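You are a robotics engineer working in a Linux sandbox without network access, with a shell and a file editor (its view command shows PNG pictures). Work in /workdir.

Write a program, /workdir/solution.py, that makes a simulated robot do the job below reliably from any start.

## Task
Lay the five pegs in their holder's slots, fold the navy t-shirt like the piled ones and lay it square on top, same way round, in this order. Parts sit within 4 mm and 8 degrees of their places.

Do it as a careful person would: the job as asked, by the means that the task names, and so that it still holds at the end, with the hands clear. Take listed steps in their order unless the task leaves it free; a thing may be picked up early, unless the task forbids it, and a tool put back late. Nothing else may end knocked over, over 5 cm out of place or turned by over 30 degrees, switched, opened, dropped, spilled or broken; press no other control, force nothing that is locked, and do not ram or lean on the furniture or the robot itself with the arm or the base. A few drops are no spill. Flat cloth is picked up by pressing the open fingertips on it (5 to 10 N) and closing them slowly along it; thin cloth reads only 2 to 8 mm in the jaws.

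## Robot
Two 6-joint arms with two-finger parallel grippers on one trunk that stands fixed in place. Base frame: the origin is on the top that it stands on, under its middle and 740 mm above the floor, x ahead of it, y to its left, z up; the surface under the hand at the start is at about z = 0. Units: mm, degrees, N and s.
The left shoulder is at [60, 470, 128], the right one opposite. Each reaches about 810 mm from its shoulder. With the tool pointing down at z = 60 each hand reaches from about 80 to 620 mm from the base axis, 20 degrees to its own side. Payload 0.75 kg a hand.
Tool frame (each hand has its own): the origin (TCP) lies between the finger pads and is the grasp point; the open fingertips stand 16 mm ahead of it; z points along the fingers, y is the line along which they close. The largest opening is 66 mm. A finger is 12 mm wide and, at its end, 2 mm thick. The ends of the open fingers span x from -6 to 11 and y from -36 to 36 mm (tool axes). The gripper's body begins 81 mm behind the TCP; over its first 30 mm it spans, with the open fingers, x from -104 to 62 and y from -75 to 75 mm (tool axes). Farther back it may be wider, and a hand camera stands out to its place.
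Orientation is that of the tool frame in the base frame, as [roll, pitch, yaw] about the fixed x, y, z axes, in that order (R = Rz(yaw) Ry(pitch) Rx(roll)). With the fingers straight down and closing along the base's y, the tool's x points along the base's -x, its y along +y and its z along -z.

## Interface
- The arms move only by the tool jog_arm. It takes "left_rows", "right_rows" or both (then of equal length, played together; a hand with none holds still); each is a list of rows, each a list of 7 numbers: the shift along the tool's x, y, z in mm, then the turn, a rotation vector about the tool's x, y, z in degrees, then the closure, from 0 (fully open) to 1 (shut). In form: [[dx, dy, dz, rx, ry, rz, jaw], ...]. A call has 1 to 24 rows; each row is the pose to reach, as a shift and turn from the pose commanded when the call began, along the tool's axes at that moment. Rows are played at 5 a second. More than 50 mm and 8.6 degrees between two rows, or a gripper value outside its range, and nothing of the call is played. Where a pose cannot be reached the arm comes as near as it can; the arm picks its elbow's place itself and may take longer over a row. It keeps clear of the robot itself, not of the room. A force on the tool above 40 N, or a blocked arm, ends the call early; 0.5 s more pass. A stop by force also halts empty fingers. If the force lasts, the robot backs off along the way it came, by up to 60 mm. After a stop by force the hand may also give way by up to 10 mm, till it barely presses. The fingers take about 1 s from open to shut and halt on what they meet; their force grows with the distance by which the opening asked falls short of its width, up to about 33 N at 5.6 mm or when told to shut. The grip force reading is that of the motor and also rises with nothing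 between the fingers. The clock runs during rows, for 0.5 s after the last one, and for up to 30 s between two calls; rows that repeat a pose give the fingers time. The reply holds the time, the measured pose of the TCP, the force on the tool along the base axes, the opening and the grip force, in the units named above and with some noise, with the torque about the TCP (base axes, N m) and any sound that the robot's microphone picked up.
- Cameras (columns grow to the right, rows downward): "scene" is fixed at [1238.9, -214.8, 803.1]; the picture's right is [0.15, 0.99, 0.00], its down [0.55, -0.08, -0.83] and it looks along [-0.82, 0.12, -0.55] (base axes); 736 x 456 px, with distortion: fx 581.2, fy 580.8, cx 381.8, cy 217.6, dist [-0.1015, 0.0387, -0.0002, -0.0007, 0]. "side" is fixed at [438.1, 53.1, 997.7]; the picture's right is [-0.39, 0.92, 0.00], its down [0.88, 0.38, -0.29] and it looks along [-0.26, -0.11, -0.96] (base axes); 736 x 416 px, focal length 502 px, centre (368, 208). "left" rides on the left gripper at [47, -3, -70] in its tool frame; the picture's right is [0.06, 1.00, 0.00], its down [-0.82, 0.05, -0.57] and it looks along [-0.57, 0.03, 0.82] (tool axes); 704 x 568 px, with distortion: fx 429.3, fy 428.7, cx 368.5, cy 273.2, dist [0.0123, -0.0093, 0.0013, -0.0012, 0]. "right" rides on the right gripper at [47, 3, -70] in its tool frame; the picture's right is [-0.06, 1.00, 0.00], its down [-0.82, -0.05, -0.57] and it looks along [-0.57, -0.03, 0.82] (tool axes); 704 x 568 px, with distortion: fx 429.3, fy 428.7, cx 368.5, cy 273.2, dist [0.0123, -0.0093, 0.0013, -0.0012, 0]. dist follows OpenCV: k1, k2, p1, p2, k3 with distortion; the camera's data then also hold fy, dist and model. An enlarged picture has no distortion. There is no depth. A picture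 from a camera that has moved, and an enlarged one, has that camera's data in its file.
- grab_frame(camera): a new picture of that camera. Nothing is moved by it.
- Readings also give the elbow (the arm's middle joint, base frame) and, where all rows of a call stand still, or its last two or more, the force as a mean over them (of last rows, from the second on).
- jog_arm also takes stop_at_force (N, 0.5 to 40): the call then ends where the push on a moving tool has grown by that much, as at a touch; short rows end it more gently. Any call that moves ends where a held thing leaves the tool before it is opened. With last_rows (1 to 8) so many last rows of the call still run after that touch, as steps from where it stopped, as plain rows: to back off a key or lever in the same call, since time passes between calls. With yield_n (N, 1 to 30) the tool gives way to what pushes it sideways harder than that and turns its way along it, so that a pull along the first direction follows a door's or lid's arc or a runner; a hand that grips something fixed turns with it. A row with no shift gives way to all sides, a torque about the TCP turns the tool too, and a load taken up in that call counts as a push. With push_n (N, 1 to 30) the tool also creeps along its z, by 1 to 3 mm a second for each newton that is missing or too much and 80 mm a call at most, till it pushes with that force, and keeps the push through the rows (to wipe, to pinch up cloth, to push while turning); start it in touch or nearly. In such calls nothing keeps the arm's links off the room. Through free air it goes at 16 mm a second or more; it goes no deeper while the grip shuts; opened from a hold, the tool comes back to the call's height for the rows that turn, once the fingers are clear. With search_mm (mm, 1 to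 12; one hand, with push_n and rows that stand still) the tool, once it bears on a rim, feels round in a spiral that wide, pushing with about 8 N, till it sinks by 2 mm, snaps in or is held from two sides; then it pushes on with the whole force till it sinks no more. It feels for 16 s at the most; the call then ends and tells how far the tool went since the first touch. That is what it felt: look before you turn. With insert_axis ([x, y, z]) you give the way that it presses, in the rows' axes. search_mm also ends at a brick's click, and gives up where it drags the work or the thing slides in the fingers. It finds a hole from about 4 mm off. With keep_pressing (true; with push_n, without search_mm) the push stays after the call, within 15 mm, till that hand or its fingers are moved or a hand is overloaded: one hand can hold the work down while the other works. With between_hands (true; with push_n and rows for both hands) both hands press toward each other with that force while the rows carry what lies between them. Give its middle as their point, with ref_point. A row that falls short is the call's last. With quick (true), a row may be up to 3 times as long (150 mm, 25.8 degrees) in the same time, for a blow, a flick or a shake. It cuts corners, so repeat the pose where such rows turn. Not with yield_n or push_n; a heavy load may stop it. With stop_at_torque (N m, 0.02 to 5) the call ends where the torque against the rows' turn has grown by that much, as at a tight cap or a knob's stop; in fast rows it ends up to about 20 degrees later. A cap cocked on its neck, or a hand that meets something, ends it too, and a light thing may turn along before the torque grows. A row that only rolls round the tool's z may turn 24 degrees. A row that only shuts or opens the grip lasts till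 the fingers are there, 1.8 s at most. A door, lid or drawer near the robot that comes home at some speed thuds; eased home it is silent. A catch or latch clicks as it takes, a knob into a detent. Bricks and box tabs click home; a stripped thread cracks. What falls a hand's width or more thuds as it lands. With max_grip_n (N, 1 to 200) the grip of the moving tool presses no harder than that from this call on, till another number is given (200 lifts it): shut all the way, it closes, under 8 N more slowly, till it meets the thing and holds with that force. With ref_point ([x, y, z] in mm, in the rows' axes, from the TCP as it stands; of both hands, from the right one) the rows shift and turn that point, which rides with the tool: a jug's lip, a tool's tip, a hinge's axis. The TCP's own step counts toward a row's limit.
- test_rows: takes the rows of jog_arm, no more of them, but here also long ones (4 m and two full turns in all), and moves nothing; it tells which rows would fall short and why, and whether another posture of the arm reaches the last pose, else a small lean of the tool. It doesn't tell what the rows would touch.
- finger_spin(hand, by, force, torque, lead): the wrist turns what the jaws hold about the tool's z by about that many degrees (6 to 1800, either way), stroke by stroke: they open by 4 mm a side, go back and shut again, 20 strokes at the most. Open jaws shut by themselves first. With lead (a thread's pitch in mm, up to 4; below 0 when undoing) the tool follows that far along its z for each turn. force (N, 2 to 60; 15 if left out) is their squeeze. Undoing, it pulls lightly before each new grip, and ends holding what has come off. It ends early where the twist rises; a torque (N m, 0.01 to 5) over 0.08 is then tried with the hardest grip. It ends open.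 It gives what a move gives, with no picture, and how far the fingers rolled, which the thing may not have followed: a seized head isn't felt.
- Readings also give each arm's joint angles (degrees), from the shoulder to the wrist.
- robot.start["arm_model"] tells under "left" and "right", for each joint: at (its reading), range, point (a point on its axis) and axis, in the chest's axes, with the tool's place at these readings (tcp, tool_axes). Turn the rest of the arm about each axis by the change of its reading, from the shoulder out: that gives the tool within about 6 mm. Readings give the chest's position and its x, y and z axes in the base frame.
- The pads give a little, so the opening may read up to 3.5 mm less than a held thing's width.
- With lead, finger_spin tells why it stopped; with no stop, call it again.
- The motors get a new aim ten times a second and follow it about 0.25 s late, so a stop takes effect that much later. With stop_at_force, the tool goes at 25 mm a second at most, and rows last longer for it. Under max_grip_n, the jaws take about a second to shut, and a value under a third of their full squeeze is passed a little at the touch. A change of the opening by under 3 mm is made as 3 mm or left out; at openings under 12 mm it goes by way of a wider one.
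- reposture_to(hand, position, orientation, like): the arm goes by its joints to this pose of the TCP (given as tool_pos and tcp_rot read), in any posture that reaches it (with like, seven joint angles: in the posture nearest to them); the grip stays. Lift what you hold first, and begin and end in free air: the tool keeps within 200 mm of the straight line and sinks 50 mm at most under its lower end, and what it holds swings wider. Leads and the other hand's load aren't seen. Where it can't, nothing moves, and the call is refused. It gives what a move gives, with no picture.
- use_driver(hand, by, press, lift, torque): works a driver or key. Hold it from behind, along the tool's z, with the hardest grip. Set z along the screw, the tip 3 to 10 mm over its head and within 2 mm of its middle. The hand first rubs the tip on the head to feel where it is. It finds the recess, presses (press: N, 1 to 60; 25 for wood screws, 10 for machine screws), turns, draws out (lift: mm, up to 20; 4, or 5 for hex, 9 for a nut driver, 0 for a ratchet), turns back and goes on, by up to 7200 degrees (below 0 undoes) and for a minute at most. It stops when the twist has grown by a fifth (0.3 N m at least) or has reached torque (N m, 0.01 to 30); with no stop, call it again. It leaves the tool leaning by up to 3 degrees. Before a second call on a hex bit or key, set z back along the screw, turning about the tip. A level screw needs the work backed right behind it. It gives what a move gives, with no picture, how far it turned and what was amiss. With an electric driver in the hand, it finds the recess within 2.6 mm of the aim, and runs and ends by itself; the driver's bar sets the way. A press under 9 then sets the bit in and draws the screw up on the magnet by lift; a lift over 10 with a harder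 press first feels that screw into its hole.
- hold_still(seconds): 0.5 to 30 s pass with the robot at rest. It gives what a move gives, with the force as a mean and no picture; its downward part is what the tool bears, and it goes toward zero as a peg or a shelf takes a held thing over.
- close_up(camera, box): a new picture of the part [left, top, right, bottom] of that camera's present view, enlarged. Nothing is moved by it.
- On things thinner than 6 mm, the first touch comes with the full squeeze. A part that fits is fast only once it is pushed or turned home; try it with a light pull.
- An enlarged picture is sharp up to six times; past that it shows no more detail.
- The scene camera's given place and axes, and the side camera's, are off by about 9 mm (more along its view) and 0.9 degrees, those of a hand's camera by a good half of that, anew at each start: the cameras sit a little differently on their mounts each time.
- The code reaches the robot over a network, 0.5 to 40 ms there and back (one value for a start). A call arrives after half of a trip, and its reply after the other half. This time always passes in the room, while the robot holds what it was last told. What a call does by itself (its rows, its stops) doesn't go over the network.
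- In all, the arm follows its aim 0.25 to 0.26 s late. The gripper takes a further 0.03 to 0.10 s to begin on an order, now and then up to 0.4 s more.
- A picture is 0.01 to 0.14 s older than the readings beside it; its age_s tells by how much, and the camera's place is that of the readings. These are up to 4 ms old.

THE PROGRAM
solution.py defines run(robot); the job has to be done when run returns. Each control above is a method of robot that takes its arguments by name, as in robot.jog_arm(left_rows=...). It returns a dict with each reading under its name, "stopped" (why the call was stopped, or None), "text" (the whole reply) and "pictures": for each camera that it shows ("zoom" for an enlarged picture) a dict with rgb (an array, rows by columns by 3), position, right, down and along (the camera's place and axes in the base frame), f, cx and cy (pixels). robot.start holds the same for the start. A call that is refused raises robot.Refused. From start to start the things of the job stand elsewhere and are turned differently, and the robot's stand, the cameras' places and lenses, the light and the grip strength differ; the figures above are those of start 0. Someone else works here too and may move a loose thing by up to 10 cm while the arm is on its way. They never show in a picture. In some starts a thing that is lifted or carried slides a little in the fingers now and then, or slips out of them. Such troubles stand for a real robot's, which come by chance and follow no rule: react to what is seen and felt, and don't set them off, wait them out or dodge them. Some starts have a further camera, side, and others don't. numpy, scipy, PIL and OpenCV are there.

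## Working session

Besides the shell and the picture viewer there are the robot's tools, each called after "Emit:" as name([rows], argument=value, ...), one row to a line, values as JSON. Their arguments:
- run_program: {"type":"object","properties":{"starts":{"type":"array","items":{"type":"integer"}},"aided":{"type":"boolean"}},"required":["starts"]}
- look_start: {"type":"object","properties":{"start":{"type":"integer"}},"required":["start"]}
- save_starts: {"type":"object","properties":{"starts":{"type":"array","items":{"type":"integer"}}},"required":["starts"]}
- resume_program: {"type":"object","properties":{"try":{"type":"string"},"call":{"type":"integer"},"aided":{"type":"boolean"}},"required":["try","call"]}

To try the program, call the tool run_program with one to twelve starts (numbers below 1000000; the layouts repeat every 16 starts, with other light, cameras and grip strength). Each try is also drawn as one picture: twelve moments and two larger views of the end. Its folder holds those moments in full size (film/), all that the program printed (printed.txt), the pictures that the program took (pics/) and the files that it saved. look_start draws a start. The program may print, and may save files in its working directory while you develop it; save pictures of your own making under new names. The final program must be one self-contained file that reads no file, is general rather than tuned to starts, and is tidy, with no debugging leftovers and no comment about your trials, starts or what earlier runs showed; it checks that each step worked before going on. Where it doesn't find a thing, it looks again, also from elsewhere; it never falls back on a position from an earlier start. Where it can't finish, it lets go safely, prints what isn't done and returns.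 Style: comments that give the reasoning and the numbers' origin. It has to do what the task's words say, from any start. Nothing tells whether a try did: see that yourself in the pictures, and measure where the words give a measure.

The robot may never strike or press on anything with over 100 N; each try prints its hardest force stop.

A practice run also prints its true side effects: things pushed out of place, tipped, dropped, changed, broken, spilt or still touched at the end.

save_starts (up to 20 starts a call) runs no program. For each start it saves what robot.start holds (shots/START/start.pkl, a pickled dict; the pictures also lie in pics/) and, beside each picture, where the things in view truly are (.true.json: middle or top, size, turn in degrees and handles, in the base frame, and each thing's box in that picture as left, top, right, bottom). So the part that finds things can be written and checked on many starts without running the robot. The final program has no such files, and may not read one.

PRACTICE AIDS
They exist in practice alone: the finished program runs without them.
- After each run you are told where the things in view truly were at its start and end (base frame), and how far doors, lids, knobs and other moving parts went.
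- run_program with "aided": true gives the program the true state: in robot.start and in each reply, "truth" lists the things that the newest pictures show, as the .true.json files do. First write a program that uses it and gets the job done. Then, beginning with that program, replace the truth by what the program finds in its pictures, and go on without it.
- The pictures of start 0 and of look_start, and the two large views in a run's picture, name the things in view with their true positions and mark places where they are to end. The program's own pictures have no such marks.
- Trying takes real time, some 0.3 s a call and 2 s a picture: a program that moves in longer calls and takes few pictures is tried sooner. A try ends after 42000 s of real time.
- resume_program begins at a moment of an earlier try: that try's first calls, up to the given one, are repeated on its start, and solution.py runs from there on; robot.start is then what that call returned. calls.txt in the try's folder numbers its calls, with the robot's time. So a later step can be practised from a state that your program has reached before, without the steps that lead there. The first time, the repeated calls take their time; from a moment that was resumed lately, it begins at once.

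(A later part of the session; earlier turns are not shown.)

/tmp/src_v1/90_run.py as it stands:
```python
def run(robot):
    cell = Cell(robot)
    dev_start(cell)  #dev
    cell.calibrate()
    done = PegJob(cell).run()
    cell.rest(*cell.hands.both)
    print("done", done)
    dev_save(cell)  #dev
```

```bash
cd /workdir && cat src/30_sight.py src/40_calibration.py
```

```text
# ------------------------------------------------------------------ pictures

def picture_pose(picture):
    pose = frame(picture["position"])
    axes = np.column_stack([picture["right"], picture["down"], picture["along"]])
    pose[:3, :3] = Rotation.from_matrix(axes).as_matrix()
    return pose


def blurred(image, sigma):
    return cv2.GaussianBlur(np.asarray(image, np.float32), (0, 0), sigma)


def disc(radius):
    return cv2.getStructuringElement(cv2.MORPH_ELLIPSE, (2 * radius + 1,) * 2)


def grown(mask, radius):
    return cv2.dilate(mask.astype(np.uint8), disc(radius)) > 0


class Camera:
    """A camera with what has been learnt about it: its errors and its colour of wood."""

    def __init__(self, name, arm=None):
        self.name, self.arm = name, arm
        # A hand camera's errors are its arm's; the fixed one is off by 9 mm and 0.9 degrees.
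        self.errors = arm.errors if arm else np.zeros(6)
        self.error_sizes = Arm.ERROR_SIZES if arm else np.array([8, 8, 14, 0.8, 0.8, 0.8])
        self.wood_samples = []
        self.fingers = None  # the pixels that the open fingers hide

    def learn_wood(self, view):
        """The table is the only large thing with clearly less blue than red."""
        wood = (view.blueness < -0.45) & (view.smooth[..., 1] > 60)
        if wood.mean() > 0.1:
            self.wood_samples.append([np.median(view.redness[wood]),
                                      np.median(view.blueness[wood])])

    @property
    def wood(self):
        return np.median(self.wood_samples or [[0.28, -0.75]], axis=0)


class View:
    """One picture: its geometry, and its pixels sorted by colour.

    Exposure and colour cast differ between cameras, so colours are told apart by the
    logarithms of channel ratios, counted from those of the wood in the same camera.
    """

    def __init__(self, camera, picture):
        self.camera = camera
        self.rgb = picture["rgb"]
        self.matrix = np.array([[picture["f"], 0, picture["cx"]],
                                [0, picture.get("fy", picture["f"]), picture["cy"]], [0, 0, 1]])
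        self.distortion = np.array(picture.get("dist", np.zeros(5)), float)
        self.given = picture_pose(picture)
        if camera.arm:
            self.joints = camera.arm.joints_for(self.given @ inverse(camera.arm.mount))
            self.torques = weight_torques(self.joints)
        self.place()

    def pose_with(self, errors):
        arm = self.camera.arm
        if not arm:
            return nudged(self.given, errors)
        return nudged(arm.true_pose(self.joints, self.torques, errors) @ arm.mount, errors[15:])

    def place(self):
        """Apply the camera's errors as now known."""
        self.pose = self.pose_with(self.camera.errors)

    @property
    def tool(self):
        """The pose of the tool that carried the camera."""
        return self.camera.arm.true_pose(self.joints, self.torques, self.camera.errors)

    def project(self, points, pose=None):
        """Pixels of points; what lies behind or far beside the camera lands far outside."""
        pose = self.pose if pose is None else pose
        local = (np.asarray(points, float) - pose[:3, 3]) @ pose[:3, :3]
        depth = np.maximum(local[..., 2], 1e-3)
        x, y = np.clip(local[..., 0] / depth, -1.5, 1.5), np.clip(local[..., 1] / depth, -1.5, 1.5)
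        k1, k2, p1, p2 = self.distortion[:4]
        square = x * x + y * y
        gain = 1 + k1 * square + k2 * square ** 2
        bent = np.stack([x * gain + 2 * p1 * x * y + p2 * (square + 2 * x * x),
                         y * gain + p1 * (square + 2 * y * y) + 2 * p2 * x * y], -1)
        return bent * np.diag(self.matrix)[:2] + self.matrix[:2, 2]

    def locate(self, pixels, z):
        """Where the pixels' rays meet the level z."""
        pixels = np.asarray(pixels, float).reshape(-1, 1, 2)
        rays = at_height(cv2.undistortPoints(pixels, self.matrix, self.distortion)[:, 0], 1)
        rays = rays @ self.pose[:3, :3].T
        eye = self.pose[:3, 3]
        return eye + rays * ((z - eye[2]) / np.minimum(rays[:, 2], -1e-3))[:, None]

    def pixels_per_mm(self, point):
        return self.matrix[0, 0] / max(20.0, (point - self.pose[:3, 3]) @ self.pose[:3, 2])

    def sample(self, image, points):
        """The image's values at a grid of points; zero outside the picture."""
        pixels = self.project(points).astype(np.float32)
        return cv2.remap(np.asarray(image, np.float32), pixels[..., 0], pixels[..., 1],
                         cv2.INTER_LINEAR)

    @cached_property
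    def smooth(self):
        return blurred(self.rgb, 0.7) + 4  # the 4 keeps grain in the dark from making colour

    @cached_property
    def redness(self):
        return np.log(self.smooth[..., 0] / self.smooth[..., 1])

    @cached_property
    def blueness(self):
        return np.log(self.smooth[..., 2] / self.smooth[..., 0])

    @cached_property
    def lit(self):
        """Not the black arms, the navy cloth or deep shadow."""
        red = self.smooth[..., 0]
        return red > 0.26 * np.percentile(red[::4, ::4], 90)

    @cached_property
    def orange(self):
        """From 0 for wood to 1 for a peg, which is about 0.45 redder."""
        return np.clip((self.redness - self.camera.wood[0] - 0.1) / 0.25, 0, 1) * self.lit

    @cached_property
    def pale_orange(self):
        """The same for a peg off the wood, whose faces pale where they mirror the holder."""
        return np.clip((self.redness - self.camera.wood[0] - 0.04) / 0.15, 0, 1) * self.lit

    @cached_property
    def grey(self):
        """The holder and the top of the pile, which are about 0.55 bluer than wood."""
        return (self.blueness > self.camera.wood[1] + 0.3) & self.lit & ~self.navy

    @cached_property
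    def navy(self):
        return blurred(self.blueness, 0.8) > self.camera.wood[1] + 0.85


# ------------------------------------------------- finding pegs and the holder

# Both as measured in the hand camera. The holder's x runs along its slots.
HOLDER_SIZE = np.array([92.0, 176.0])
RIM = 15.0
SLOT_SIZE = np.array([80.0, 26.0])
SLOT_OFFSETS = 34.0 * np.arange(-2, 3)
SLOT_FLOOR = 6.0
# A peg lies on its side, nose along +x. Its silhouette is made of the jaws and the two
# prongs, each convex and 13 mm high; its core holds the grey spring, gaps and pale faces.
PEG_LENGTH, PEG_HEIGHT = 76.2, 16.0
PEG_BOTTOM, PEG_TOP = 1.6, 14.4
PEG_PARTS = ([(-3.5, 7.45), (20, 8.5), (38.1, 5), (38.1, -5), (20, -8.5), (-3.5, -7.45)],
             [(-38.1, 11.4), (-3.5, 7.45), (-3.5, 2.85), (-38.1, 7.8)],
             [(-38.1, -11.4), (-3.5, -7.45), (-3.5, -2.85), (-38.1, -7.8)])
PEG_CORE = ([(-35, 8.3), (-3.5, 5), (-3.5, -5), (-35, -8.3)],
            [(-3.5, 5), (20, 5.8), (35, 2.6), (35, -2.6), (20, -5.8), (-3.5, -5)])
# Where things may be: x and y from, x and y to.
WORK_AREA = np.array([[20.0, -640.0], [640.0, 820.0]])


def in_work_area(place):
    return bool(np.all((WORK_AREA[0] < place[:2]) & (place[:2] < WORK_AREA[1])))


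class PegPatch:
    """The part of a picture round a peg, at 1 px per mm, to match a peg's silhouette with."""

    FINE = 4  # silhouettes are drawn this much finer and then averaged down

    def __init__(self, view, centre, reach=75, lowest=PEG_BOTTOM, pale=False):
        """What is below lowest on the peg may be hidden, and counts neither way."""
        self.view, self.lowest = view, lowest
        self.scale = 1 / view.pixels_per_mm(centre)
        self.size = 2 * reach
        self.shift = reach - self.scale * view.project(centre)
        warp = np.column_stack([np.eye(2) * self.scale, self.shift])
        self.orange, self.known = (
            cv2.warpAffine(blurred(image, max(0.3, 0.4 / self.scale)), warp, (self.size,) * 2)
            for image in (view.pale_orange if pale else view.orange, view.lit))

    def draw(self, pose, parts=PEG_PARTS, lowest=None):
        canvas = np.zeros((self.size * self.FINE,) * 2, np.uint8)
        for part in parts:
            solid = np.vstack([at_height(part, lowest or self.lowest), at_height(part, PEG_TOP)])
            pixels = self.view.project(carry(pose, solid)) * self.scale + self.shift
            fine = np.round(16 * ((pixels + 0.5) * self.FINE - 0.5)).astype(np.int32)
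            cv2.fillConvexPoly(canvas, cv2.convexHull(fine), 255, shift=4)
        return cv2.resize(canvas, (self.size,) * 2, interpolation=cv2.INTER_AREA) / np.float32(255)

    def search(self, centre):
        """The level pose that covers most orange and least else, in steps of 15 degrees."""
        evidence = blurred(2 * self.orange - self.known, 1.5)
        best, margin = (-np.inf, None), self.size // 2 - 50
        for yaw in range(0, 360, 15):
            pose = flat(centre, yaw, centre[2] - PEG_HEIGHT / 2)
            template = self.draw(pose)[margin:-margin, margin:-margin]
            _, score, _, corner = cv2.minMaxLoc(cv2.matchTemplate(evidence, template, cv2.TM_CCORR))
            if score > best[0]:
                pixel = self.view.project(centre) + (np.array(corner) - margin) / self.scale
                best = (score, flat(self.view.locate(pixel, centre[2])[0], yaw, pose[2, 3]))
        return best[1]

    def weight(self, pose, sigma):
        """Which pixels count: not those of other pegs, and in the end only the outline."""
        whole, drawn = self.draw(pose, lowest=PEG_BOTTOM), self.draw(pose)
        weight = grown(drawn > 0.5, int(2 * sigma + 1)) * (1 - whole + drawn)
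        return weight * (1 - self.draw(pose, PEG_CORE, PEG_BOTTOM) * (sigma < 2.5))

    def judge(self, pose):
        """The share of the silhouette that is orange, and of a band round it that is not."""
        drawn, whole = self.draw(pose), self.draw(pose, lowest=PEG_BOTTOM) > 0.5
        band = (grown(whole, 5) & ~grown(whole, 2)) * self.known
        return (float((drawn * self.orange).sum() / max(drawn.sum(), 1)),
                1 - float((band * self.orange).sum() / max(band.sum(), 1)))


def fit_peg(patches, pose, sizes):
    """Gauss-Newton on the silhouettes; sizes tell how far each number may be off."""
    sizes = np.array(sizes, float)
    free, change = np.flatnonzero(sizes), np.zeros(6)
    for sigma in (3, 3, 2, 1.3, 1, 0.8, 0.8):
        weights = [patch.weight(nudged(pose, change), sigma) for patch in patches]

        def misfit(trial):
            return np.concatenate([
                blurred(weight * (patch.draw(nudged(pose, trial)) * patch.known - patch.orange),
                        sigma).ravel() for patch, weight in zip(patches, weights)])
        slopes = np.column_stack([misfit(change + delta) - misfit(change - delta)
                                  for delta in 0.5 * np.eye(6)[free]])
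        prior = 3 / sizes[free] ** 2
        change[free] -= np.linalg.solve(slopes.T @ slopes + np.diag(prior),
                                        slopes.T @ misfit(change) + prior * change[free])
    return nudged(pose, change)


def find_pegs(view, least=0.6):
    """Pegs lying on the table, as (pose, share of it that is seen)."""
    solid = grown(view.orange > 0.6, 1).astype(np.uint8)
    count, labels, stats, middles = cv2.connectedComponentsWithStats(solid)
    pegs = []
    for label in range(1, count):
        centre = view.locate(middles[label], PEG_HEIGHT / 2)[0]
        # A peg covers 900 to 1900 mm2, by the view; two may touch.
        area = stats[label, cv2.CC_STAT_AREA] / view.pixels_per_mm(centre) ** 2
        if not (in_work_area(centre) and 300 < area < 5000):
            continue
        patch = PegPatch(view, centre, reach=100 if area > 2000 else 75)
        for _ in range(2):
            pose = fit_peg([patch], patch.search(centre), (15, 15, 0, 0, 0, 15))
            seen, clear = patch.judge(pose)
            if seen < least or clear < 0.7:
                break
            if all(norm(pose[:2, 3] - other[:2, 3]) > 12 for other, _ in pegs):
                pegs.append((pose, seen))
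            if area < 2000:
                break
            rest = ~grown(patch.draw(pose) > 0.5, 1)
            patch.orange, patch.known = patch.orange * rest, patch.known * rest
    return pegs


def rim_edges():
    """Points along the edges of the holder's top, and the way from the rim across each."""
    points, normals = [], []
    outlines = [(0, HOLDER_SIZE, 1)] + [(offset, SLOT_SIZE, -1) for offset in SLOT_OFFSETS]
    for (offset, size, outward), axis, side in itertools.product(outlines, (0, 1), (-1, 1)):
        across, along = side * np.eye(3)[axis], np.eye(3)[1 - axis]
        half = size[1 - axis] / 2 - 4
        for place in np.linspace(-half, half, int(half / 2.5) + 1):
            points.append(across * size[axis] / 2 + along * place + (0, offset, RIM))
            normals.append(across * outward)
    return np.array(points), np.array(normals)


def fit_holder(view, pose, sizes, ranges=(4, 3, 2, 1.5, 1)):
    """Fit the rims' edges, searched for within ranges (mm) of where they should be.

    Returns the pose and the edge points that bear it out, or None.
    """
    points, normals = rim_edges()
    sizes, change = np.array(sizes, float) + 1e-4, np.zeros(6)
    # The rims are the bluest thing about; an edge against a peg is no rim's.
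    blue = np.log(view.smooth[..., 2])
    blocked = grown(view.pale_orange > 0.7, 2).astype(np.float32)
    for reach in ranges:
        now = nudged(pose, change)
        reach = max(reach, 2 / view.pixels_per_mm(now[:3, 3]))
        offsets = np.linspace(-reach, reach, 25)
        lines = carry(now, points[:, None] + offsets[:, None] * normals[:, None])
        pixels = view.project(lines)
        drop = -np.gradient(map_coordinates(blue, pixels.T[::-1], order=1).T, axis=1)
        drop = cv2.blur(drop, (3, 1))
        edge, every = drop.argmax(1), np.arange(len(points))
        found = pixels[every, edge]
        usable = ((edge > 0) & (edge < 24) & (np.maximum(drop, 0).sum(1) > 0.08)
                  & (map_coordinates(blocked, found.T[::-1], order=1, cval=1) < 0.5)
                  & (view.sample(view.grey, lines[:, :1])[:, 0] > 0.5))
        if usable.sum() < 25:
            return None
        along = view.project(carry(now, points + np.cross(normals, (0, 0, 1)))) - pixels[:, 12]
        across = along[usable, ::-1] * (1, -1) / np.linalg.norm(along[usable], axis=1)[:, None]
        noise = max(0.4, 0.2 * view.pixels_per_mm(now[:3, 3]))

        def misfit(trial):
            shown = view.project(carry(nudged(pose, trial), points[usable]))
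            return ((shown - found[usable]) * across).sum(1) / noise
        change = sizes * least_squares(lambda scaled: np.r_[misfit(scaled * sizes), 3 * scaled],
                                       change / sizes, loss="soft_l1", f_scale=1.5).x
    good = np.abs(misfit(change)) < 2
    if good.mean() < 0.6 or (np.abs(normals[usable][good]).sum(0)[:2] < 4).any():
        return None
    return nudged(pose, change), points[usable][good]


def search_holder(view, area=WORK_AREA):
    """The holder's rough pose: bright rims in a grey oblong, in the picture seen from above."""
    cell = 2.0
    grid = np.stack(np.meshgrid(*(np.arange(low, high, cell) for low, high in area.T)), -1)
    grid = at_height(grid, RIM)
    known = view.sample(view.lit & (view.orange < 0.5), grid)
    blue = view.sample(np.log(view.smooth[..., 2]), grid)
    ridges = np.clip(blue - blurred(blue * known, 2.5) / (blurred(known, 2.5) + 1e-3), -0.15, 0.15)
    grey = view.sample(view.grey, grid)
    layers = np.dstack([ridges * grey / 0.15, 2 * grey - known]).astype(np.float32)
    half = 56
    local = cell * np.stack(np.meshgrid(*[np.arange(-half, half + 1)] * 2), -1)
    best = (0, None)
    for yaw in range(0, 180, 4):
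        x, y = np.abs(local @ toward(yaw)), np.abs(local @ toward(yaw + 90))
        beyond = np.maximum(x - HOLDER_SIZE[0] / 2, y - HOLDER_SIZE[1] / 2)
        slot = (x < SLOT_SIZE[0] / 2) & (np.abs(wrap(y, 34)) < SLOT_SIZE[1] / 2)
        rims = (beyond < 0) & ~slot
        template = np.dstack([4 * (rims - blurred(rims, 2.5)) * (beyond < 0),
                              1.0 * (beyond < 0) - 2 * ((beyond > 0) & (beyond < 14))])
        scores = cv2.matchTemplate(layers, template.astype(np.float32), cv2.TM_CCORR)
        _, score, _, (column, row) = cv2.minMaxLoc(scores)
        if score > best[0]:
            best = (score, flat(grid[row + half, column + half], yaw))
    return best[1]


def find_holder(view, near=None, sizes=(8, 8, 3, 0.7, 0.7, 5)):
    """The holder's pose and its edge points that were seen, or None."""
    area = WORK_AREA if near is None else near[:2, 3] + np.array([[-240], [240]])
    rough = search_holder(view, area)
    return None if rough is None else fit_holder(view, rough, sizes)


# --------------------------------------------------------------- calibration

# The way from a hand's camera through between its fingertips, in the tool frame.
SIGHT_LINE = np.array([-0.45, 0, 0.89])
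POLE_CLEARANCE = 150.0  # the trunk is a pole on the base axis; a hand is 104 mm to its side


def vantage(arm, target, distance, turn=0.0, lean=0.0):
    """A step that shows the target between the open fingers, this far beyond them.

    turn counts from the arm's bearing, and lean away from its shoulder.
    """
    bearing = arm.bearing(target)
    for extra in sorted(range(-30, 60, 3), key=abs):
        leaned = (lean + extra) * toward(bearing)
        sight = tool_pose((0, 0, 0), bearing + turn, leaned)[:3, :3] @ SIGHT_LINE
        tip = at_height(target, 0) - distance * sight
        if (tip[2] > 130 and tip[0] > 90 and norm(tip[:2]) > POLE_CLEARANCE + 30
                and norm(tip[:2] - arm.shoulder[:2]) > 190
                and arm.reaches(tool_pose(tip, bearing + turn, leaned))):
            return step(tip, bearing + turn, leaned, FULL_OPENING)
    return None


def fingertip_corners(dark):
    """Pixels of the two corners of each fingertip, from the mask of the open fingers."""
    rows, columns = np.nonzero(dark)
    pixels, corners = np.column_stack([columns, rows]), []
    for inward, half in ((1, columns < dark.shape[1] / 2), (-1, columns >= dark.shape[1] / 2)):
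        finger = pixels[half & (rows < dark.shape[0] / 2)]
        for way in ((0.8 * inward, -0.6), (inward, 0.12)):
            reach = finger @ way
            corners.append(finger[reach > reach.max() - 0.7].mean(0) + 0.7 * np.array(way))
    return np.array(corners)


class Eyes:
    """The three cameras that every start has, and the errors of their readings.

    The readings put a hand's camera up to 6 degrees wrong. Pegs and holder lie still on
    the table, so seeing them from several postures tells those errors, by least squares.
    """

    def __init__(self, robot, hands):
        self.robot = robot
        self.cameras = {arm.name: Camera(arm.name, arm) for arm in hands.both}
        self.cameras["scene"] = Camera("scene")
        for name, camera in self.cameras.items():
            camera.learn_wood(View(camera, robot.start["pictures"][name]))
        self.views = []
        self.landmarks = []  # (kind, [x, y, yaw])
        self.sightings = []  # (view, landmark's number, its points, their pixels, noise in px)
        self.fingertips = {}  # camera: (view, points in the tool frame, their pixels)

    def look(self, name):
        picture = self.robot.grab_frame(camera=name)["pictures"][name]
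        return View(self.cameras[name], picture)

    def study(self, view):
        """Add what a view shows to the evidence, and improve the errors by it."""
        view.camera.learn_wood(view)
        self.views.append(view)
        self._record(view)
        self._solve()

    def conclude(self):
        """Find the fingertips, then measure all views anew with the errors taken out."""
        for camera in self.cameras.values():
            views = [view for view in self.views if view.camera is camera]
            if camera.arm and len(views) > 2:
                self._find_fingers(camera, views)
        self._solve()
        self.sightings = []
        for view in self.views:
            self._record(view)
        self._solve()

    def holder(self):
        poses = [flat(place, place[2]) for kind, place in self.landmarks if kind == "holder"]
        return poses[-1] if poses else None

    def pegs(self):
        return [place[:2] for kind, place in self.landmarks if kind == "peg"]

    def _find_fingers(self, camera, views):
        # The fingers are what stays dark, and in place, in every picture.
        shades = [view.smooth[..., 0] / np.percentile(view.smooth[::4, ::4, 0], 90)
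                  for view in views]
        dark = np.sort(shades, axis=0)[-2] < 0.55
        _, labels = cv2.connectedComponents(dark.astype(np.uint8))
        middle = dark.shape[0] // 2
        dark &= np.isin(labels, labels[middle - 40:middle + 80, [0, -1]])
        camera.fingers = grown(dark, 4)
        points = [(TIP[0] + along, side * FULL_OPENING / 2, TIP[2])
                  for side in (-1, 1) for along in (4.9, -4.9)]
        try:
            pixels = fingertip_corners(dark)
        except ValueError:
            return
        if np.abs(views[0].project(carry(views[0].tool, points)) - pixels).max() < 80:
            self.fingertips[camera] = (views[0], np.array(points), pixels)

    def _record(self, view):
        seen = []
        for pose, share in find_pegs(view, least=0.72):
            seen.append(("peg", pose, np.array([(-25.0, 0, 8), (25, 0, 8)]), 1.0))
        found = find_holder(view, sizes=(8, 8, 15, 3, 3, 5))
        if found and len(found[1]) > 110:
            pose, edges = found
            corners = edges[[np.argmax(edges @ (x, y, 0)) for x in (-1, 1) for y in (-1, 1)]]
            seen.append(("holder", pose, corners, 0.3))
        for (kind, pose, points, blur), number in zip(seen, self._identify(seen)):
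            pixels = view.project(carry(pose, points))
            if number is None:
                number = len(self.landmarks)
                self.landmarks.append((kind, np.array([*pose[:2, 3], yaw_of(pose)])))
            elif abs(wrap(yaw_of(pose) - self.landmarks[number][1][2])) > 90:
                points = points * (-1, -1, 1)  # the holder looks the same from both sides
            noise = 0.3 + blur * view.pixels_per_mm(pose[:3, 3])
            self.sightings.append((view, number, points, pixels, noise))

    def _identify(self, seen):
        """Each thing's landmark, under the one shift of the view that pairs up most."""
        pairs = [(index, number, place[:2] - pose[:2, 3])
                 for index, (kind, pose, _, _) in enumerate(seen)
                 for number, (sort, place) in enumerate(self.landmarks)
                 if kind == sort and norm(place[:2] - pose[:2, 3]) < 80
                 and abs(wrap(place[2] - yaw_of(pose), 360 if kind == "peg" else 180)) < 14]
        best, numbers = 0, {}
        for _, _, shift in pairs:
            agreed = {index: number for index, number, gap in pairs if norm(gap - shift) < 28}
            if len(agreed) - norm(shift) / 90 > best:
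                best, numbers = len(agreed) - norm(shift) / 90, agreed
        return [numbers.get(index) for index in range(len(seen))]

    def _solve(self):
        cameras = list(self.cameras.values())
        sizes = np.concatenate([camera.error_sizes for camera in cameras])
        cuts = np.cumsum([len(camera.errors) for camera in cameras])

        def misfit(unknowns):
            scaled, places = unknowns[:cuts[-1]], unknowns[cuts[-1]:].reshape(-1, 3)
            errors = dict(zip(cameras, np.split(scaled * sizes, cuts[:-1])))
            poses = {view: view.pose_with(errors[view.camera]) for view in self.views}
            things = [flat(place, place[2]) for place in places]
            terms = [(view.project(carry(things[number], points), poses[view]) - pixels) / noise
                     for view, number, points, pixels, noise in self.sightings]
            for camera, (view, points, pixels) in self.fingertips.items():
                mount = nudged(camera.arm.mount, errors[camera][15:])
                terms.append((view.project(points, mount) - pixels) / 1.5)
            terms = np.concatenate([np.zeros((0, 2))] + terms)
            # Far misses count for little: the thing may have been moved in between.
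            misses = np.linalg.norm(terms, axis=1, keepdims=True) + 1e-9
            return np.r_[(terms * 3 * np.sqrt(np.log1p((misses / 3) ** 2)) / misses).ravel(), scaled]

        guess = np.concatenate([camera.errors / camera.error_sizes for camera in cameras]
                               + [place for _, place in self.landmarks])
        result = least_squares(misfit, guess, max_nfev=25, ftol=1e-3)
        log("solve", len(self.sightings), len(self.landmarks), round(result.cost, 1), result.nfev)  #dev
        errors = np.split(result.x[:cuts[-1]] * sizes, cuts[:-1])
        for camera, solved in zip(cameras, errors):
            camera.errors[:] = solved
        for (_, place), solved in zip(self.landmarks, result.x[cuts[-1]:].reshape(-1, 3)):
            place[:] = solved
        for view in self.views:
            view.place()


class Cell:
    """The robot with its hands and eyes."""

    # Views for the calibration, as distance, turn and lean: the wrist's errors only part
    # from the camera's when it rolls, and the shoulder's from the elbow's when the reach varies.
    STUDY_VIEWS = ((330, 0, 0), (270, 80, 0), (200, 0, -25), (270, -80, 0), (220, -140, 20),
                   (380, 0, 25), (200, 30, 10))

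    def __init__(self, robot):
        self.robot = robot
        self.hands = Hands(robot)
        self.eyes = Eyes(robot, self.hands)
        self.left, self.right = self.hands.both

    def rest_step(self, arm):
        """Ahead of the arm's own shoulder and high: clear of the other arm and of the view."""
        return step((270, arm.side * 500, 300), 0, (0, 0), FULL_OPENING)

    def rest(self, *arms):
        """Raise these hands and take them aside."""
        paths = {}
        for arm in arms:
            if norm(arm.aim["tip"] - self.rest_step(arm)["tip"]) > 1:
                paths[arm] = [self.rise_step(arm), self.rest_step(arm)]
        if paths:
            self.hands.move(paths, stride=46)

    def rise_step(self, arm, height=130):
        tip = arm.aim["tip"]
        return step(at_height(tip, max(tip[2], height)))

    def view_from(self, arm, pose_step):
        # The step is held for two rows more, since a picture is older than its readings.
        self.hands.go(arm, self.rise_step(arm), pose_step, step(rows=2), stride=46)
        return self.eyes.look(arm.name)

    def look_at(self, place, distance):
        """A view of a place on the table by the hand on whose side it is."""
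        arm = self.left if place[1] > 0 else self.right
        self.rest(self.hands.other(arm))
        return self.view_from(arm, vantage(arm, place, distance) or self.rest_step(arm))

    def let_go(self):
        """Lower what a hand still holds, open the fingers and rise."""
        for arm in self.hands.both:
            if arm.aim["opening"] < 5 and arm.width > 0.8:
                self.hands.go(arm, step(at_height(arm.aim["tip"], 25)), stop_at_force=15)
            if arm.aim["opening"] < 30:
                self.hands.go(arm, step(opening=30))
            self.hands.go(arm, self.rise_step(arm))

    def calibrate(self):
        for arm in self.hands.both:
            self.hands.anchor(arm)
        self.rest(*self.hands.both)
        self.eyes.study(self.eyes.look("scene"))
        for arm in self.hands.both:
            for number, (distance, turn, lean) in enumerate(self.STUDY_VIEWS):
                target = self._study_target(arm, number)
                pose_step = vantage(arm, target, distance, turn * arm.side, lean)
                if pose_step:
                    self.eyes.study(self.view_from(arm, pose_step))
            self.rest(arm)
        self.eyes.conclude()
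        log_calibration(self)  #dev

    def _study_target(self, arm, number):
        """The holder or the nearest pegs by turns; failing both, the table ahead."""
        holder, pegs = self.eyes.holder(), self.eyes.pegs()
        if holder is not None and number % 3 != 1 and norm(holder[:2, 3] - arm.shoulder[:2]) < 680:
            return holder[:2, 3]
        pegs.sort(key=lambda place: norm(place - arm.shoulder[:2]))
        return np.mean(pegs[:3], axis=0) if pegs else np.array([350, 150.0 * arm.side])
```

```bash
cd /workdir && cat src/50_pegs.py src/90_run.py src/dev.py tools/build.py
```

```text
# ---------------------------------------------------------------------- pegs

class PegJob:
    """Lays the pegs in the slots with the right hand; the left hands on what only it reaches.

    A slot leaves a peg 1.6 mm on each side and 1.9 mm at each end, and no room for fingers.
    """

    GRIP_HEIGHT = 7.5  # the fingertips take only the peg's upper half
    GRIP_OFFSET = 6.0  # toward the camera, which then sees both ends of the peg
    TILT = 12.0  # with the prongs 7 mm down in a slot the fingertips are still above its rim
    SIDE_LOOKS = ((200, -100), (480, -100), (480, -400), (250, -300), (250, 150), (480, 150),
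                  (300, 380))

    def __init__(self, cell):
        self.cell, self.hands, self.eyes = cell, cell.hands, cell.eyes
        self.right = cell.right
        self.holder = self.eyes.holder()
        self.filled = [False] * len(SLOT_OFFSETS)
        self.loose = []
        self.scene = None
        self.tried = []  # where pegs have been reached for, so that others go first next time

    def run(self):
        """True once a look shows a peg down in each slot."""
        setbacks = 0
        for _ in range(25):
            try:
                self.survey()
                if all(self.filled):
                    return True
                self.move_one()
                setbacks = 0
            except Setback as setback:
                print("Pegs:", setback)
                self.cell.let_go()
                setbacks += 1
                if setbacks > 4:
                    break
        return False

    # ---- looking

    def slot(self, number, turn=0):
        return nudged(self.holder, (0, SLOT_OFFSETS[number], SLOT_FLOOR, 0, 0, turn))

    def over_holder(self, place, margin=0.0):
        local = carry(inverse(self.holder), at_height(place, 0))[:2]
        return bool(np.all(np.abs(local) < HOLDER_SIZE / 2 + margin))

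    def survey(self):
        """Find the holder, the slots that are filled and the pegs that are still loose."""
        places = itertools.cycle(self.SIDE_LOOKS)
        for attempt in range(10):
            views = None if self.holder is None else self.inspect_slots()
            if views:
                break
            if attempt % 3 == 0:
                self.cell.rest(*self.hands.both)
                found = find_holder(self.eyes.look("scene"), sizes=(8, 8, 8, 1.5, 1.5, 5))
            else:
                found = find_holder(self.cell.look_at(next(places), 260))
            self.holder = found and flat(found[0][:2, 3], yaw_of(found[0]))
        else:
            raise Setback("the holder is not to be seen")
        if all(self.filled):
            return
        self.loose = []
        self.scene = self.eyes.look("scene")
        for view in views + [self.scene]:
            self.note_pegs(view)
        for place in self.SIDE_LOOKS:
            if self.loose:
                return
            self.note_pegs(self.cell.look_at(place, 260), least=0.3)
        if not self.loose:
            raise Setback("no loose peg is to be seen")

    def inspect_slots(self):
        """View the holder from two sides, or from all four if a peg seems to sit high.

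        Each view is placed by the holder itself. Returns none if that has gone.
        """
        self.cell.rest(self.cell.left)
        views = []
        yaws = sorted((yaw_of(self.holder) + turn for turn in range(0, 360, 90)),
                      key=lambda yaw: abs(wrap(yaw - self.right.aim["yaw"])))
        for yaw in yaws:
            centre = self.holder[:2, 3]
            pose_step = vantage(self.right, centre, 170, wrap(yaw - self.right.bearing(centre)))
            if not pose_step:
                continue
            view = self.cell.view_from(self.right, pose_step)
            seen = self.sight_holder(view)
            if seen is None:
                continue
            if not views or norm(seen[:2, 3] - centre) > 6:
                views, self.holder = [], flat(seen[:2, 3], yaw_of(seen))
            view.pose = self.holder @ inverse(seen) @ view.pose
            views.append(view)
            if len(views) > 1:
                heights = [self.height_in_slot(views, number) for number in range(len(self.filled))]
                # An end on the rim is 7.4 mm up; seated, a peg rocks by 1.6 mm on its spring.
                self.filled = [height is not None and height < 4.2 for height in heights]
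                log("filled", self.filled, self.holder[:3, 3], round(yaw_of(self.holder), 1), truth_slots())  #dev
                if self.filled.count(False) == heights.count(None):
                    break
        return views if len(views) > 1 else None

    def sight_holder(self, view):
        """The holder's pose in a view, turned so that its slots keep their numbers."""
        sizes = (4, 4, 3, 0.5, 0.5, 2)
        found = fit_holder(view, self.holder, sizes) or find_holder(view, self.holder)
        if not found:
            return None
        return nudged(found[0], (0, 0, 0, 0, 0, 180 * (found[0][:2, 0] @ self.holder[:2, 0] < 0)))

    def height_in_slot(self, views, number):
        """How far the higher end of the slot's peg is off the floor; None without a peg."""
        slot = self.slot(number)
        patches = [PegPatch(view, carry(slot, (0, 0, PEG_TOP)), 60, lowest=10) for view in views]
        patches = [patch for patch in patches if patch.judge(slot)[0] > 0.25]
        if len(patches) < 2:
            return None
        pose = max((fit_peg(patches, self.slot(number, turn), (4, 4, 4, 0, 6, 6))
                    for turn in (0, 180)),
                   key=lambda pose: sum(sum(patch.judge(pose)) for patch in patches))
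        ends = carry(inverse(slot) @ pose, [(-38, 0, 0), (38, 0, 0)])
        seen = np.mean([patch.judge(pose)[0] for patch in patches])
        log("  slot", number, round(seen, 2), ends[0], ends[1])  #dev
        inside = np.all(np.abs(ends[:, :2]) < [(42.5, 4), (42.5, 9)])
        return np.abs(ends[:, 2]).max() if seen > 0.55 and inside else np.inf

    def pegs_in(self, view, least):
        """The pegs in a view, but for those that are seated."""
        taken = [self.slot(number)[:2, 3] for number in np.flatnonzero(self.filled)]
        for pose, _ in find_pegs(view, least):
            if self.over_holder(pose[:2, 3], 15):
                # It lies between the holder's floor and its rim, not on the table.
                height = (SLOT_FLOOR + RIM) / 2
                place = view.locate(view.project(carry(pose, (0, 0, 10))), height + 10)[0]
                if self.over_holder(place):
                    if view is self.scene:
                        continue  # too slanting a view to tell a seated peg from another
                    pose = flat(place, yaw_of(pose), height)
            if all(norm(pose[:2, 3] - place) > 14 for place in taken):
                yield pose

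    def note_pegs(self, view, least=0.5):
        for pose in self.pegs_in(view, least):
            if all(norm(pose[:2, 3] - other[:2, 3]) > 14 for other in self.loose):
                self.loose.append(pose)

    def peg_in_hand(self, view, expected):
        """The peg's pose in the tool frame, or None if the picture does not make it plain."""
        if not 12 < view.camera.arm.width < 24:
            raise Setback("the fingers hold no peg")
        pose = view.tool @ expected
        patch = PegPatch(view, carry(pose, (0, 0, 10)), pale=True)
        for _ in range(3):
            pose = fit_peg([patch], pose, (8, 1, 3, 0.5, 5, 2))
        seen, clear = patch.judge(pose)
        change = inverse(view.tool @ expected) @ pose  #dev
        log("  in hand", round(seen, 2), round(clear, 2), change[:3, 3], turn_of(change))  #dev
        return inverse(view.tool) @ pose if seen > 0.72 and clear > 0.88 else None

    # ---- choosing

    def best_grip(self, arm, peg):
        """The cheapest way to take the peg across its waist, as (cost, yaw, pitch, roll).

        A lean along the peg does no harm; one across it rolls the peg in the fingers.
        """
        place = peg[:2, 3]
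        grips = sorted((abs(pitch + 1) + 3 * abs(roll) + abs(wrap(yaw - arm.bearing(place))) / 40,
                        yaw, pitch, roll)
                       for yaw in (yaw_of(peg), yaw_of(peg) + 180)
                       for pitch in range(-35, 36, 5) for roll in range(-15, 16, 5))
        for cost, yaw, pitch, roll in grips:
            lean = pitch * toward(yaw) + roll * toward(yaw + 90)
            grip_place = place - self.GRIP_OFFSET * toward(yaw)
            if all(arm.reaches(tool_pose(at_height(grip_place, z), yaw, lean)) for z in (3, 40)):
                return cost, yaw, pitch, roll
        return None

    def move_one(self):
        def trouble(peg):
            tries = sum(norm(peg[:2, 3] - place) < 20 for place in self.tried)
            return tries - self.over_holder(peg[:2, 3]), norm(peg[:2, 3] - self.holder[:2, 3])
        peg = min(self.loose, key=trouble)
        self.tried.append(peg[:2, 3])
        grips = {arm: self.best_grip(arm, peg) for arm in self.hands.both}
        costs = {arm: grip[0] + (22 if arm is self.cell.left else 0)
                 for arm, grip in grips.items() if grip}
        if not costs:
            raise Setback("a peg is out of reach")
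        arm = min(costs, key=costs.get)
        log("peg", peg[:3, 3], round(yaw_of(peg)), arm.name, grips[arm])  #dev
        self.cell.rest(self.hands.other(arm))
        expected = self.pick(arm, peg)
        held = self.peg_in_hand(self.eyes.look(arm.name), expected)
        # A peg that is badly held, or by the left hand, is laid down and taken anew.
        if held is None or arm is not self.right or not self.seat(held):
            self.lay_aside(arm, expected if held is None else held, peg)

    def slot_path(self, held, number, turn):
        """The tool's poses to look at the slot, hover over it, dip into it and slide home.

        The prongs go in first, 6 mm clear of the slot's end, and then slide up to that end;
        from there the nose cannot miss.
        """
        def tool(gap, height):
            prongs = frame((gap - SLOT_SIZE[0] / 2, 0, RIM - SLOT_FLOOR + height),
                           (0, -self.TILT, 0))
            return (self.slot(number, turn) @ prongs @ frame((PEG_LENGTH / 2, 0, -PEG_BOTTOM))
                    @ inverse(held))
        hover = tool(6, 5)
        look = hover.copy()
        look[:3, 3] += (carry(self.slot(number), (0, 0, RIM - SLOT_FLOOR))
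                        - carry(hover, TIP + 60 * SIGHT_LINE))
        return look, hover, tool(6, -5.5), tool(0, -5.5)

    def choose_slot(self, held):
        """An empty slot and the way round that the hand reaches with least roll of the wrist."""
        choices = []
        for number, turn in itertools.product(range(len(self.filled)), (0, 180)):
            tools = self.slot_path(held, number, turn)
            roll = abs(self.right.joints_for(tools[-1])[5])
            if not self.filled[number] and roll < 155 and all(map(self.right.reaches, tools)):
                choices.append((roll // 30, number, turn))
        return min(choices)[1:] if choices else None

    def near_cloth(self, places, radius):
        ring = radius * np.array([(0, 0)] + [toward(angle) for angle in range(0, 360, 30)])
        grid = at_height(np.asarray(places)[:, None, :2] + ring, 10)
        return self.scene.sample(self.scene.navy, grid).max(1) > 0.5

    # ---- handling

    def pick(self, arm, peg):
        """Take the peg; returns the pose that it should now have in the tool frame."""
        self.hands.go(arm, self.cell.rise_step(arm))
        for _ in range(3):
            grip = self.best_grip(arm, peg)
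            if not grip:
                raise Setback("a peg is out of reach")
            _, yaw, pitch, roll = grip
            lean = pitch * toward(yaw) + roll * toward(yaw + 90)
            # The hand stands off along its line of sight, which keeps the peg in view.
            sight = tool_pose((0, 0, 0), yaw, lean)[:3, :3] @ SIGHT_LINE
            back = peg[:3, 3] - 70 * sight
            high = at_height(back, 130 if norm(back[:2] - arm.tip[:2]) > 60 else back[2])
            self.hands.go(arm, step(high, yaw, lean, FULL_OPENING), step(back), step(rows=1))
            seen = self.sight_peg(arm, peg)
            stayed = (norm(seen[:2, 3] - peg[:2, 3]) < 20
                      and abs(wrap(yaw_of(seen) - yaw_of(peg), 180)) < 15)
            peg = seen
            if stayed:
                break
        yaw += wrap(yaw_of(peg) - yaw, 180)
        lean = pitch * toward(yaw) + roll * toward(yaw + 90)
        height = RIM + 2.5 if self.over_holder(peg[:2, 3], 12) else self.GRIP_HEIGHT
        grip_point = at_height(peg[:2, 3] - self.GRIP_OFFSET * toward(yaw), height)
        # 32 mm leaves 7 mm on each side, and keeps off what lies next to the peg.
        self.hands.go(arm, step(grip_point + (0, 0, 18), yaw, lean, 32), stride=25)
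        self.hands.settle(arm, 2.0)
        self.hands.go(arm, step(grip_point, rows=2))
        self.hands.settle(arm, 2.2, tries=2)
        self.hands.go(arm, step(opening=0))
        expected = inverse(tool_pose(arm.tip, yaw, pitch * toward(yaw))) @ peg
        expected[1, 3] = 0
        self.hands.go(arm, step(grip_point + (0, 0, 40)), stride=20)
        return expected

    def sight_peg(self, arm, peg):
        pegs = list(self.pegs_in(self.eyes.look(arm.name), least=0.3))
        if not pegs:
            raise Setback("a peg is no longer where it was")
        seen = min(pegs, key=lambda pose: norm(pose[:2, 3] - peg[:2, 3]))
        log("  sighted", seen[:3, 3], round(yaw_of(seen), 1), truth_near(seen))  #dev
        return seen

    def travel(self, arm, tool):
        """Carry the peg low, so that it cannot fall far; 115 mm clears the heaped shirt."""
        end = step_to(tool)
        line = np.linspace(arm.aim["tip"][:2], end["tip"][:2], 30)
        line = line[np.linalg.norm(line - line[0], axis=1) > 40]
        height = 115 if len(line) and self.near_cloth(line, 30).any() else 58
        over = dict(end, tip=at_height(end["tip"], max(height, end["tip"][2])))
        self.hands.go(arm, step(at_height(arm.aim["tip"], height)), over, end, step(rows=1),
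                      stride=30)

    def lay_aside(self, arm, held, peg):
        """Lay the peg on a clear spot from which the right hand takes it upright."""
        spots = np.array(list(itertools.product(range(170, 460, 30), range(-340, 61, 30))), float)
        spots = spots[~self.near_cloth(spots, 35) & ~self.near_cloth(spots, 70)]
        others = [other[:2, 3] for other in self.loose if other is not peg]
        spots = [spot for spot in spots if not self.over_holder(spot, 55)
                 and 220 < norm(spot - self.right.shoulder[:2]) < 560]
        spots.sort(key=lambda spot: norm(spot - peg[:2, 3])
                   + sum(20 * max(0, 85 - norm(spot - other)) for other in others))
        yaw = yaw_of(arm.pose @ held)
        for spot, turn in itertools.product(spots, sorted(range(-180, 180, 30), key=abs)):
            above, down = (flat(spot, yaw + turn, z) @ inverse(held) for z in (20, 2))
            if arm.reaches(above) and arm.reaches(down):
                break
        else:
            raise Setback("there is no clear spot for a peg")
        log("  aside", spot)  #dev
        self.travel(arm, above)
        if arm.width < 12:
            raise Setback("a peg slipped out of the fingers")
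        self.hands.settle(arm, 3)
        self.hands.go(arm, step_to(down), step(rows=2), stride=10)
        self.hands.go(arm, step(opening=34))
        self.hands.go(arm, self.cell.rise_step(arm, 60))

    def seat(self, held):
        """Put the held peg in a slot. False if it is still in the fingers."""
        arm = self.right
        for _ in range(4):
            choice = self.choose_slot(held)
            if not choice:
                return False
            # One camera sees both peg and holder, so its own errors drop out.
            self.travel(arm, self.slot_path(held, *choice)[0])
            view = self.eyes.look(arm.name)
            seen = self.peg_in_hand(view, held)
            held = held if seen is None else seen
            holder = self.sight_holder(view)
            if holder is None:
                log("  holder not seen")  #dev
                return False
            moved = norm(holder[:2, 3] - self.holder[:2, 3]) > 12
            log("  holder", (inverse(self.holder) @ holder)[:3, 3], turn_of(inverse(self.holder) @ holder))  #dev
            self.holder = flat(holder[:2, 3], yaw_of(holder), holder[2, 3])
            if not moved and self.dip(*self.slot_path(held, *choice)[1:]):
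                return True
        return False

    def dip(self, hover, inside, home):
        """Lower the prongs into the slot and let go. False if they land on its rim."""
        arm = self.right
        for _ in range(2):
            self.hands.go(arm, step_to(hover), stride=12)
            self.hands.settle(arm, 0.7, tries=5, axes=hover[:3, 1])
            self.hands.go(arm, step_to(inside), stride=4)
            log("  dip", arm.miss() @ hover[:3, :3], arm.miss()[2].round(1))  #dev
            if arm.miss()[2] > 3.3:
                continue
            self.hands.go(arm, step_to(home), stride=4)
            held_width = arm.width
            self.hands.go(arm, step(opening=held_width + 9))
            # Fingers that cannot open are wedged in the slot, and would lift the holder.
            if arm.width > held_width + 5:
                self.hands.go(arm, self.cell.rise_step(arm, 55), stride=15)
                return True
            log("  wedged")  #dev
            self.hands.go(arm, step(opening=0))
            break
        self.hands.go(arm, step_to(hover), stride=12)
        return False


def run(robot):
    cell = Cell(robot)
    dev_start(cell)  #dev
    cell.calibrate()
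    pegs = PegJob(cell)
    done = pegs.run()
    cell.rest(*cell.hands.both)
    print("done", done)
    dev_save(cell, holder=pegs.holder)  #dev
# ---- development only
import time, pickle, builtins
np.set_printoptions(precision=1, suppress=True, linewidth=220)
LOG=open('log.txt','w',buffering=1); T0=time.time(); DEV={}
def log(*a): LOG.write(' '.join(map(str,a))+'\n')
def print(*a): builtins.print(*a); log('PRINT',*a)
def log_move(arm,reply,n):
    extra=[l for l in reply['text'].split('\n') if not l.startswith(('clock','left_','right_','chest','left joints','right joints'))]
    log(f"    t={reply['clock']} w={time.time()-T0:.0f} #{DEV.get('calls')} n={n} {arm.name[0]} tip={arm.tip} miss={arm.miss()} F={arm.force} w={arm.width}",*(['!!',reply['stopped'],extra] if reply['stopped'] or extra else []))
class Spy:
    def __init__(s,robot): s._r=robot
    def __getattr__(s,k):
        v=getattr(s._r,k)
        if k in('start','Refused'): return v
        def call(**kw):
            r=v(**kw); DEV['calls']=DEV.get('calls',0)+1
            if r.get('truth'):
                for t in r['truth']:
                    if t['name']!='line peg': DEV[t['name']]=t
                DEV['truth']=r['truth']
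            if k in('grab_frame','close_up'): log('    pic',DEV['calls'],kw['camera'])
            return r
        return call
def dev_start(cell):
    cell.robot=cell.hands.robot=cell.eyes.robot=Spy(cell.robot); DEV['truth0']=DEV['truth']=cell.robot.start.get('truth') or []
    for t in DEV['truth']: DEV[t['name']]=t
def truth_near(pose):
    T=[t for t in DEV['truth'] if t['name']=='line peg']
    if T:
        t=min(T,key=lambda t:norm(pose[:2,3]-t['centre'][:2])); return 'err',pose[:2,3]-t['centre'][:2],round(wrap(yaw_of(pose)-t['yaw']),1)
def log_calibration(cell):
    for c in cell.eyes.cameras.values(): log('CAL',c.name,c.errors,c.wood.round(2).tolist(),c in cell.eyes.fingertips)
    for k,(kind,p) in enumerate(cell.eyes.landmarks):
        T=[t for t in DEV['truth0'] if t['name']==('line peg' if kind=='peg' else 'peg holder')]
        t=min(T,key=lambda t:norm(p[:2]-t['centre'][:2])) if T else None
        log('CAL',kind,p,[sum(s[1]==k and s[0].camera is c for s in cell.eyes.sightings) for c in cell.eyes.cameras.values()],'err',t and p[:2]-t['centre'][:2])
def dev_save(cell,name='state',**more):
    pickle.dump(dict(arms={a.name:dict(errors=a.errors,trim=a.trim,friction=a.friction,command=a.command,aim=a.aim,mount=a.mount) for a in cell.hands.both},
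        cams={n:dict(errors=c.errors,wood_samples=c.wood_samples,fingers=c.fingers) for n,c in cell.eyes.cameras.items()},more=more,calls=DEV.get('calls')),open(name+'.pkl','wb'))
    log('friction',(10*cell.right.friction),10*cell.right.trim); log('SAVED',name,'after call',DEV.get('calls'))

def truth_slots():
    H=DEV.get('peg holder')
    if not H: return ''
    h=flat(H['centre'],H['yaw'])
    return 'TRUE '+' '.join('%d,%d,z%d,t%d'%(*carry(inverse(h),t['centre']),t['tilt']) for t in DEV['truth'] if t['name']=='line peg' and np.all(np.abs(carry(inverse(h),t['centre'])[:2])<(55,95)))
def dev_load(cell,path):
    st=pickle.load(open(path,'rb'))
    for a in cell.hands.both:
        d=st['arms'][a.name]; a.errors[:]=d['errors']; a.trim=d['trim']; a.friction=d.get('friction',a.friction); a.command=d['command']; a.aim=d['aim']; a.mount=d['mount']
    for n,c in cell.eyes.cameras.items():
        d=st['cams'][n]; c.errors[:]=d['errors']; c.wood_samples=d['wood_samples']; c.fingers=d['fingers']
    DEV['calls']=st['calls']
    return st['more']
#!/usr/bin/env python3
"""build.py [final | extra files...]: joins src/NN_*.py into solution.py"""
import sys, glob, re
parts=[open(f).read() for f in sorted(glob.glob('/workdir/src/[0-9]*.py'))]
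if sys.argv[1:]==['final']:
    text=''.join(l for l in ''.join(parts).splitlines(True) if not l.rstrip().endswith('#dev'))
else:
    text=''.join(parts)+'\n\n'+open('/workdir/src/dev.py').read()+''.join(open(f).read() for f in sys.argv[1:])
compile(text,'solution.py','exec'); open('/workdir/solution.py','w').write(text); print(len(text.splitlines()),'lines')
```

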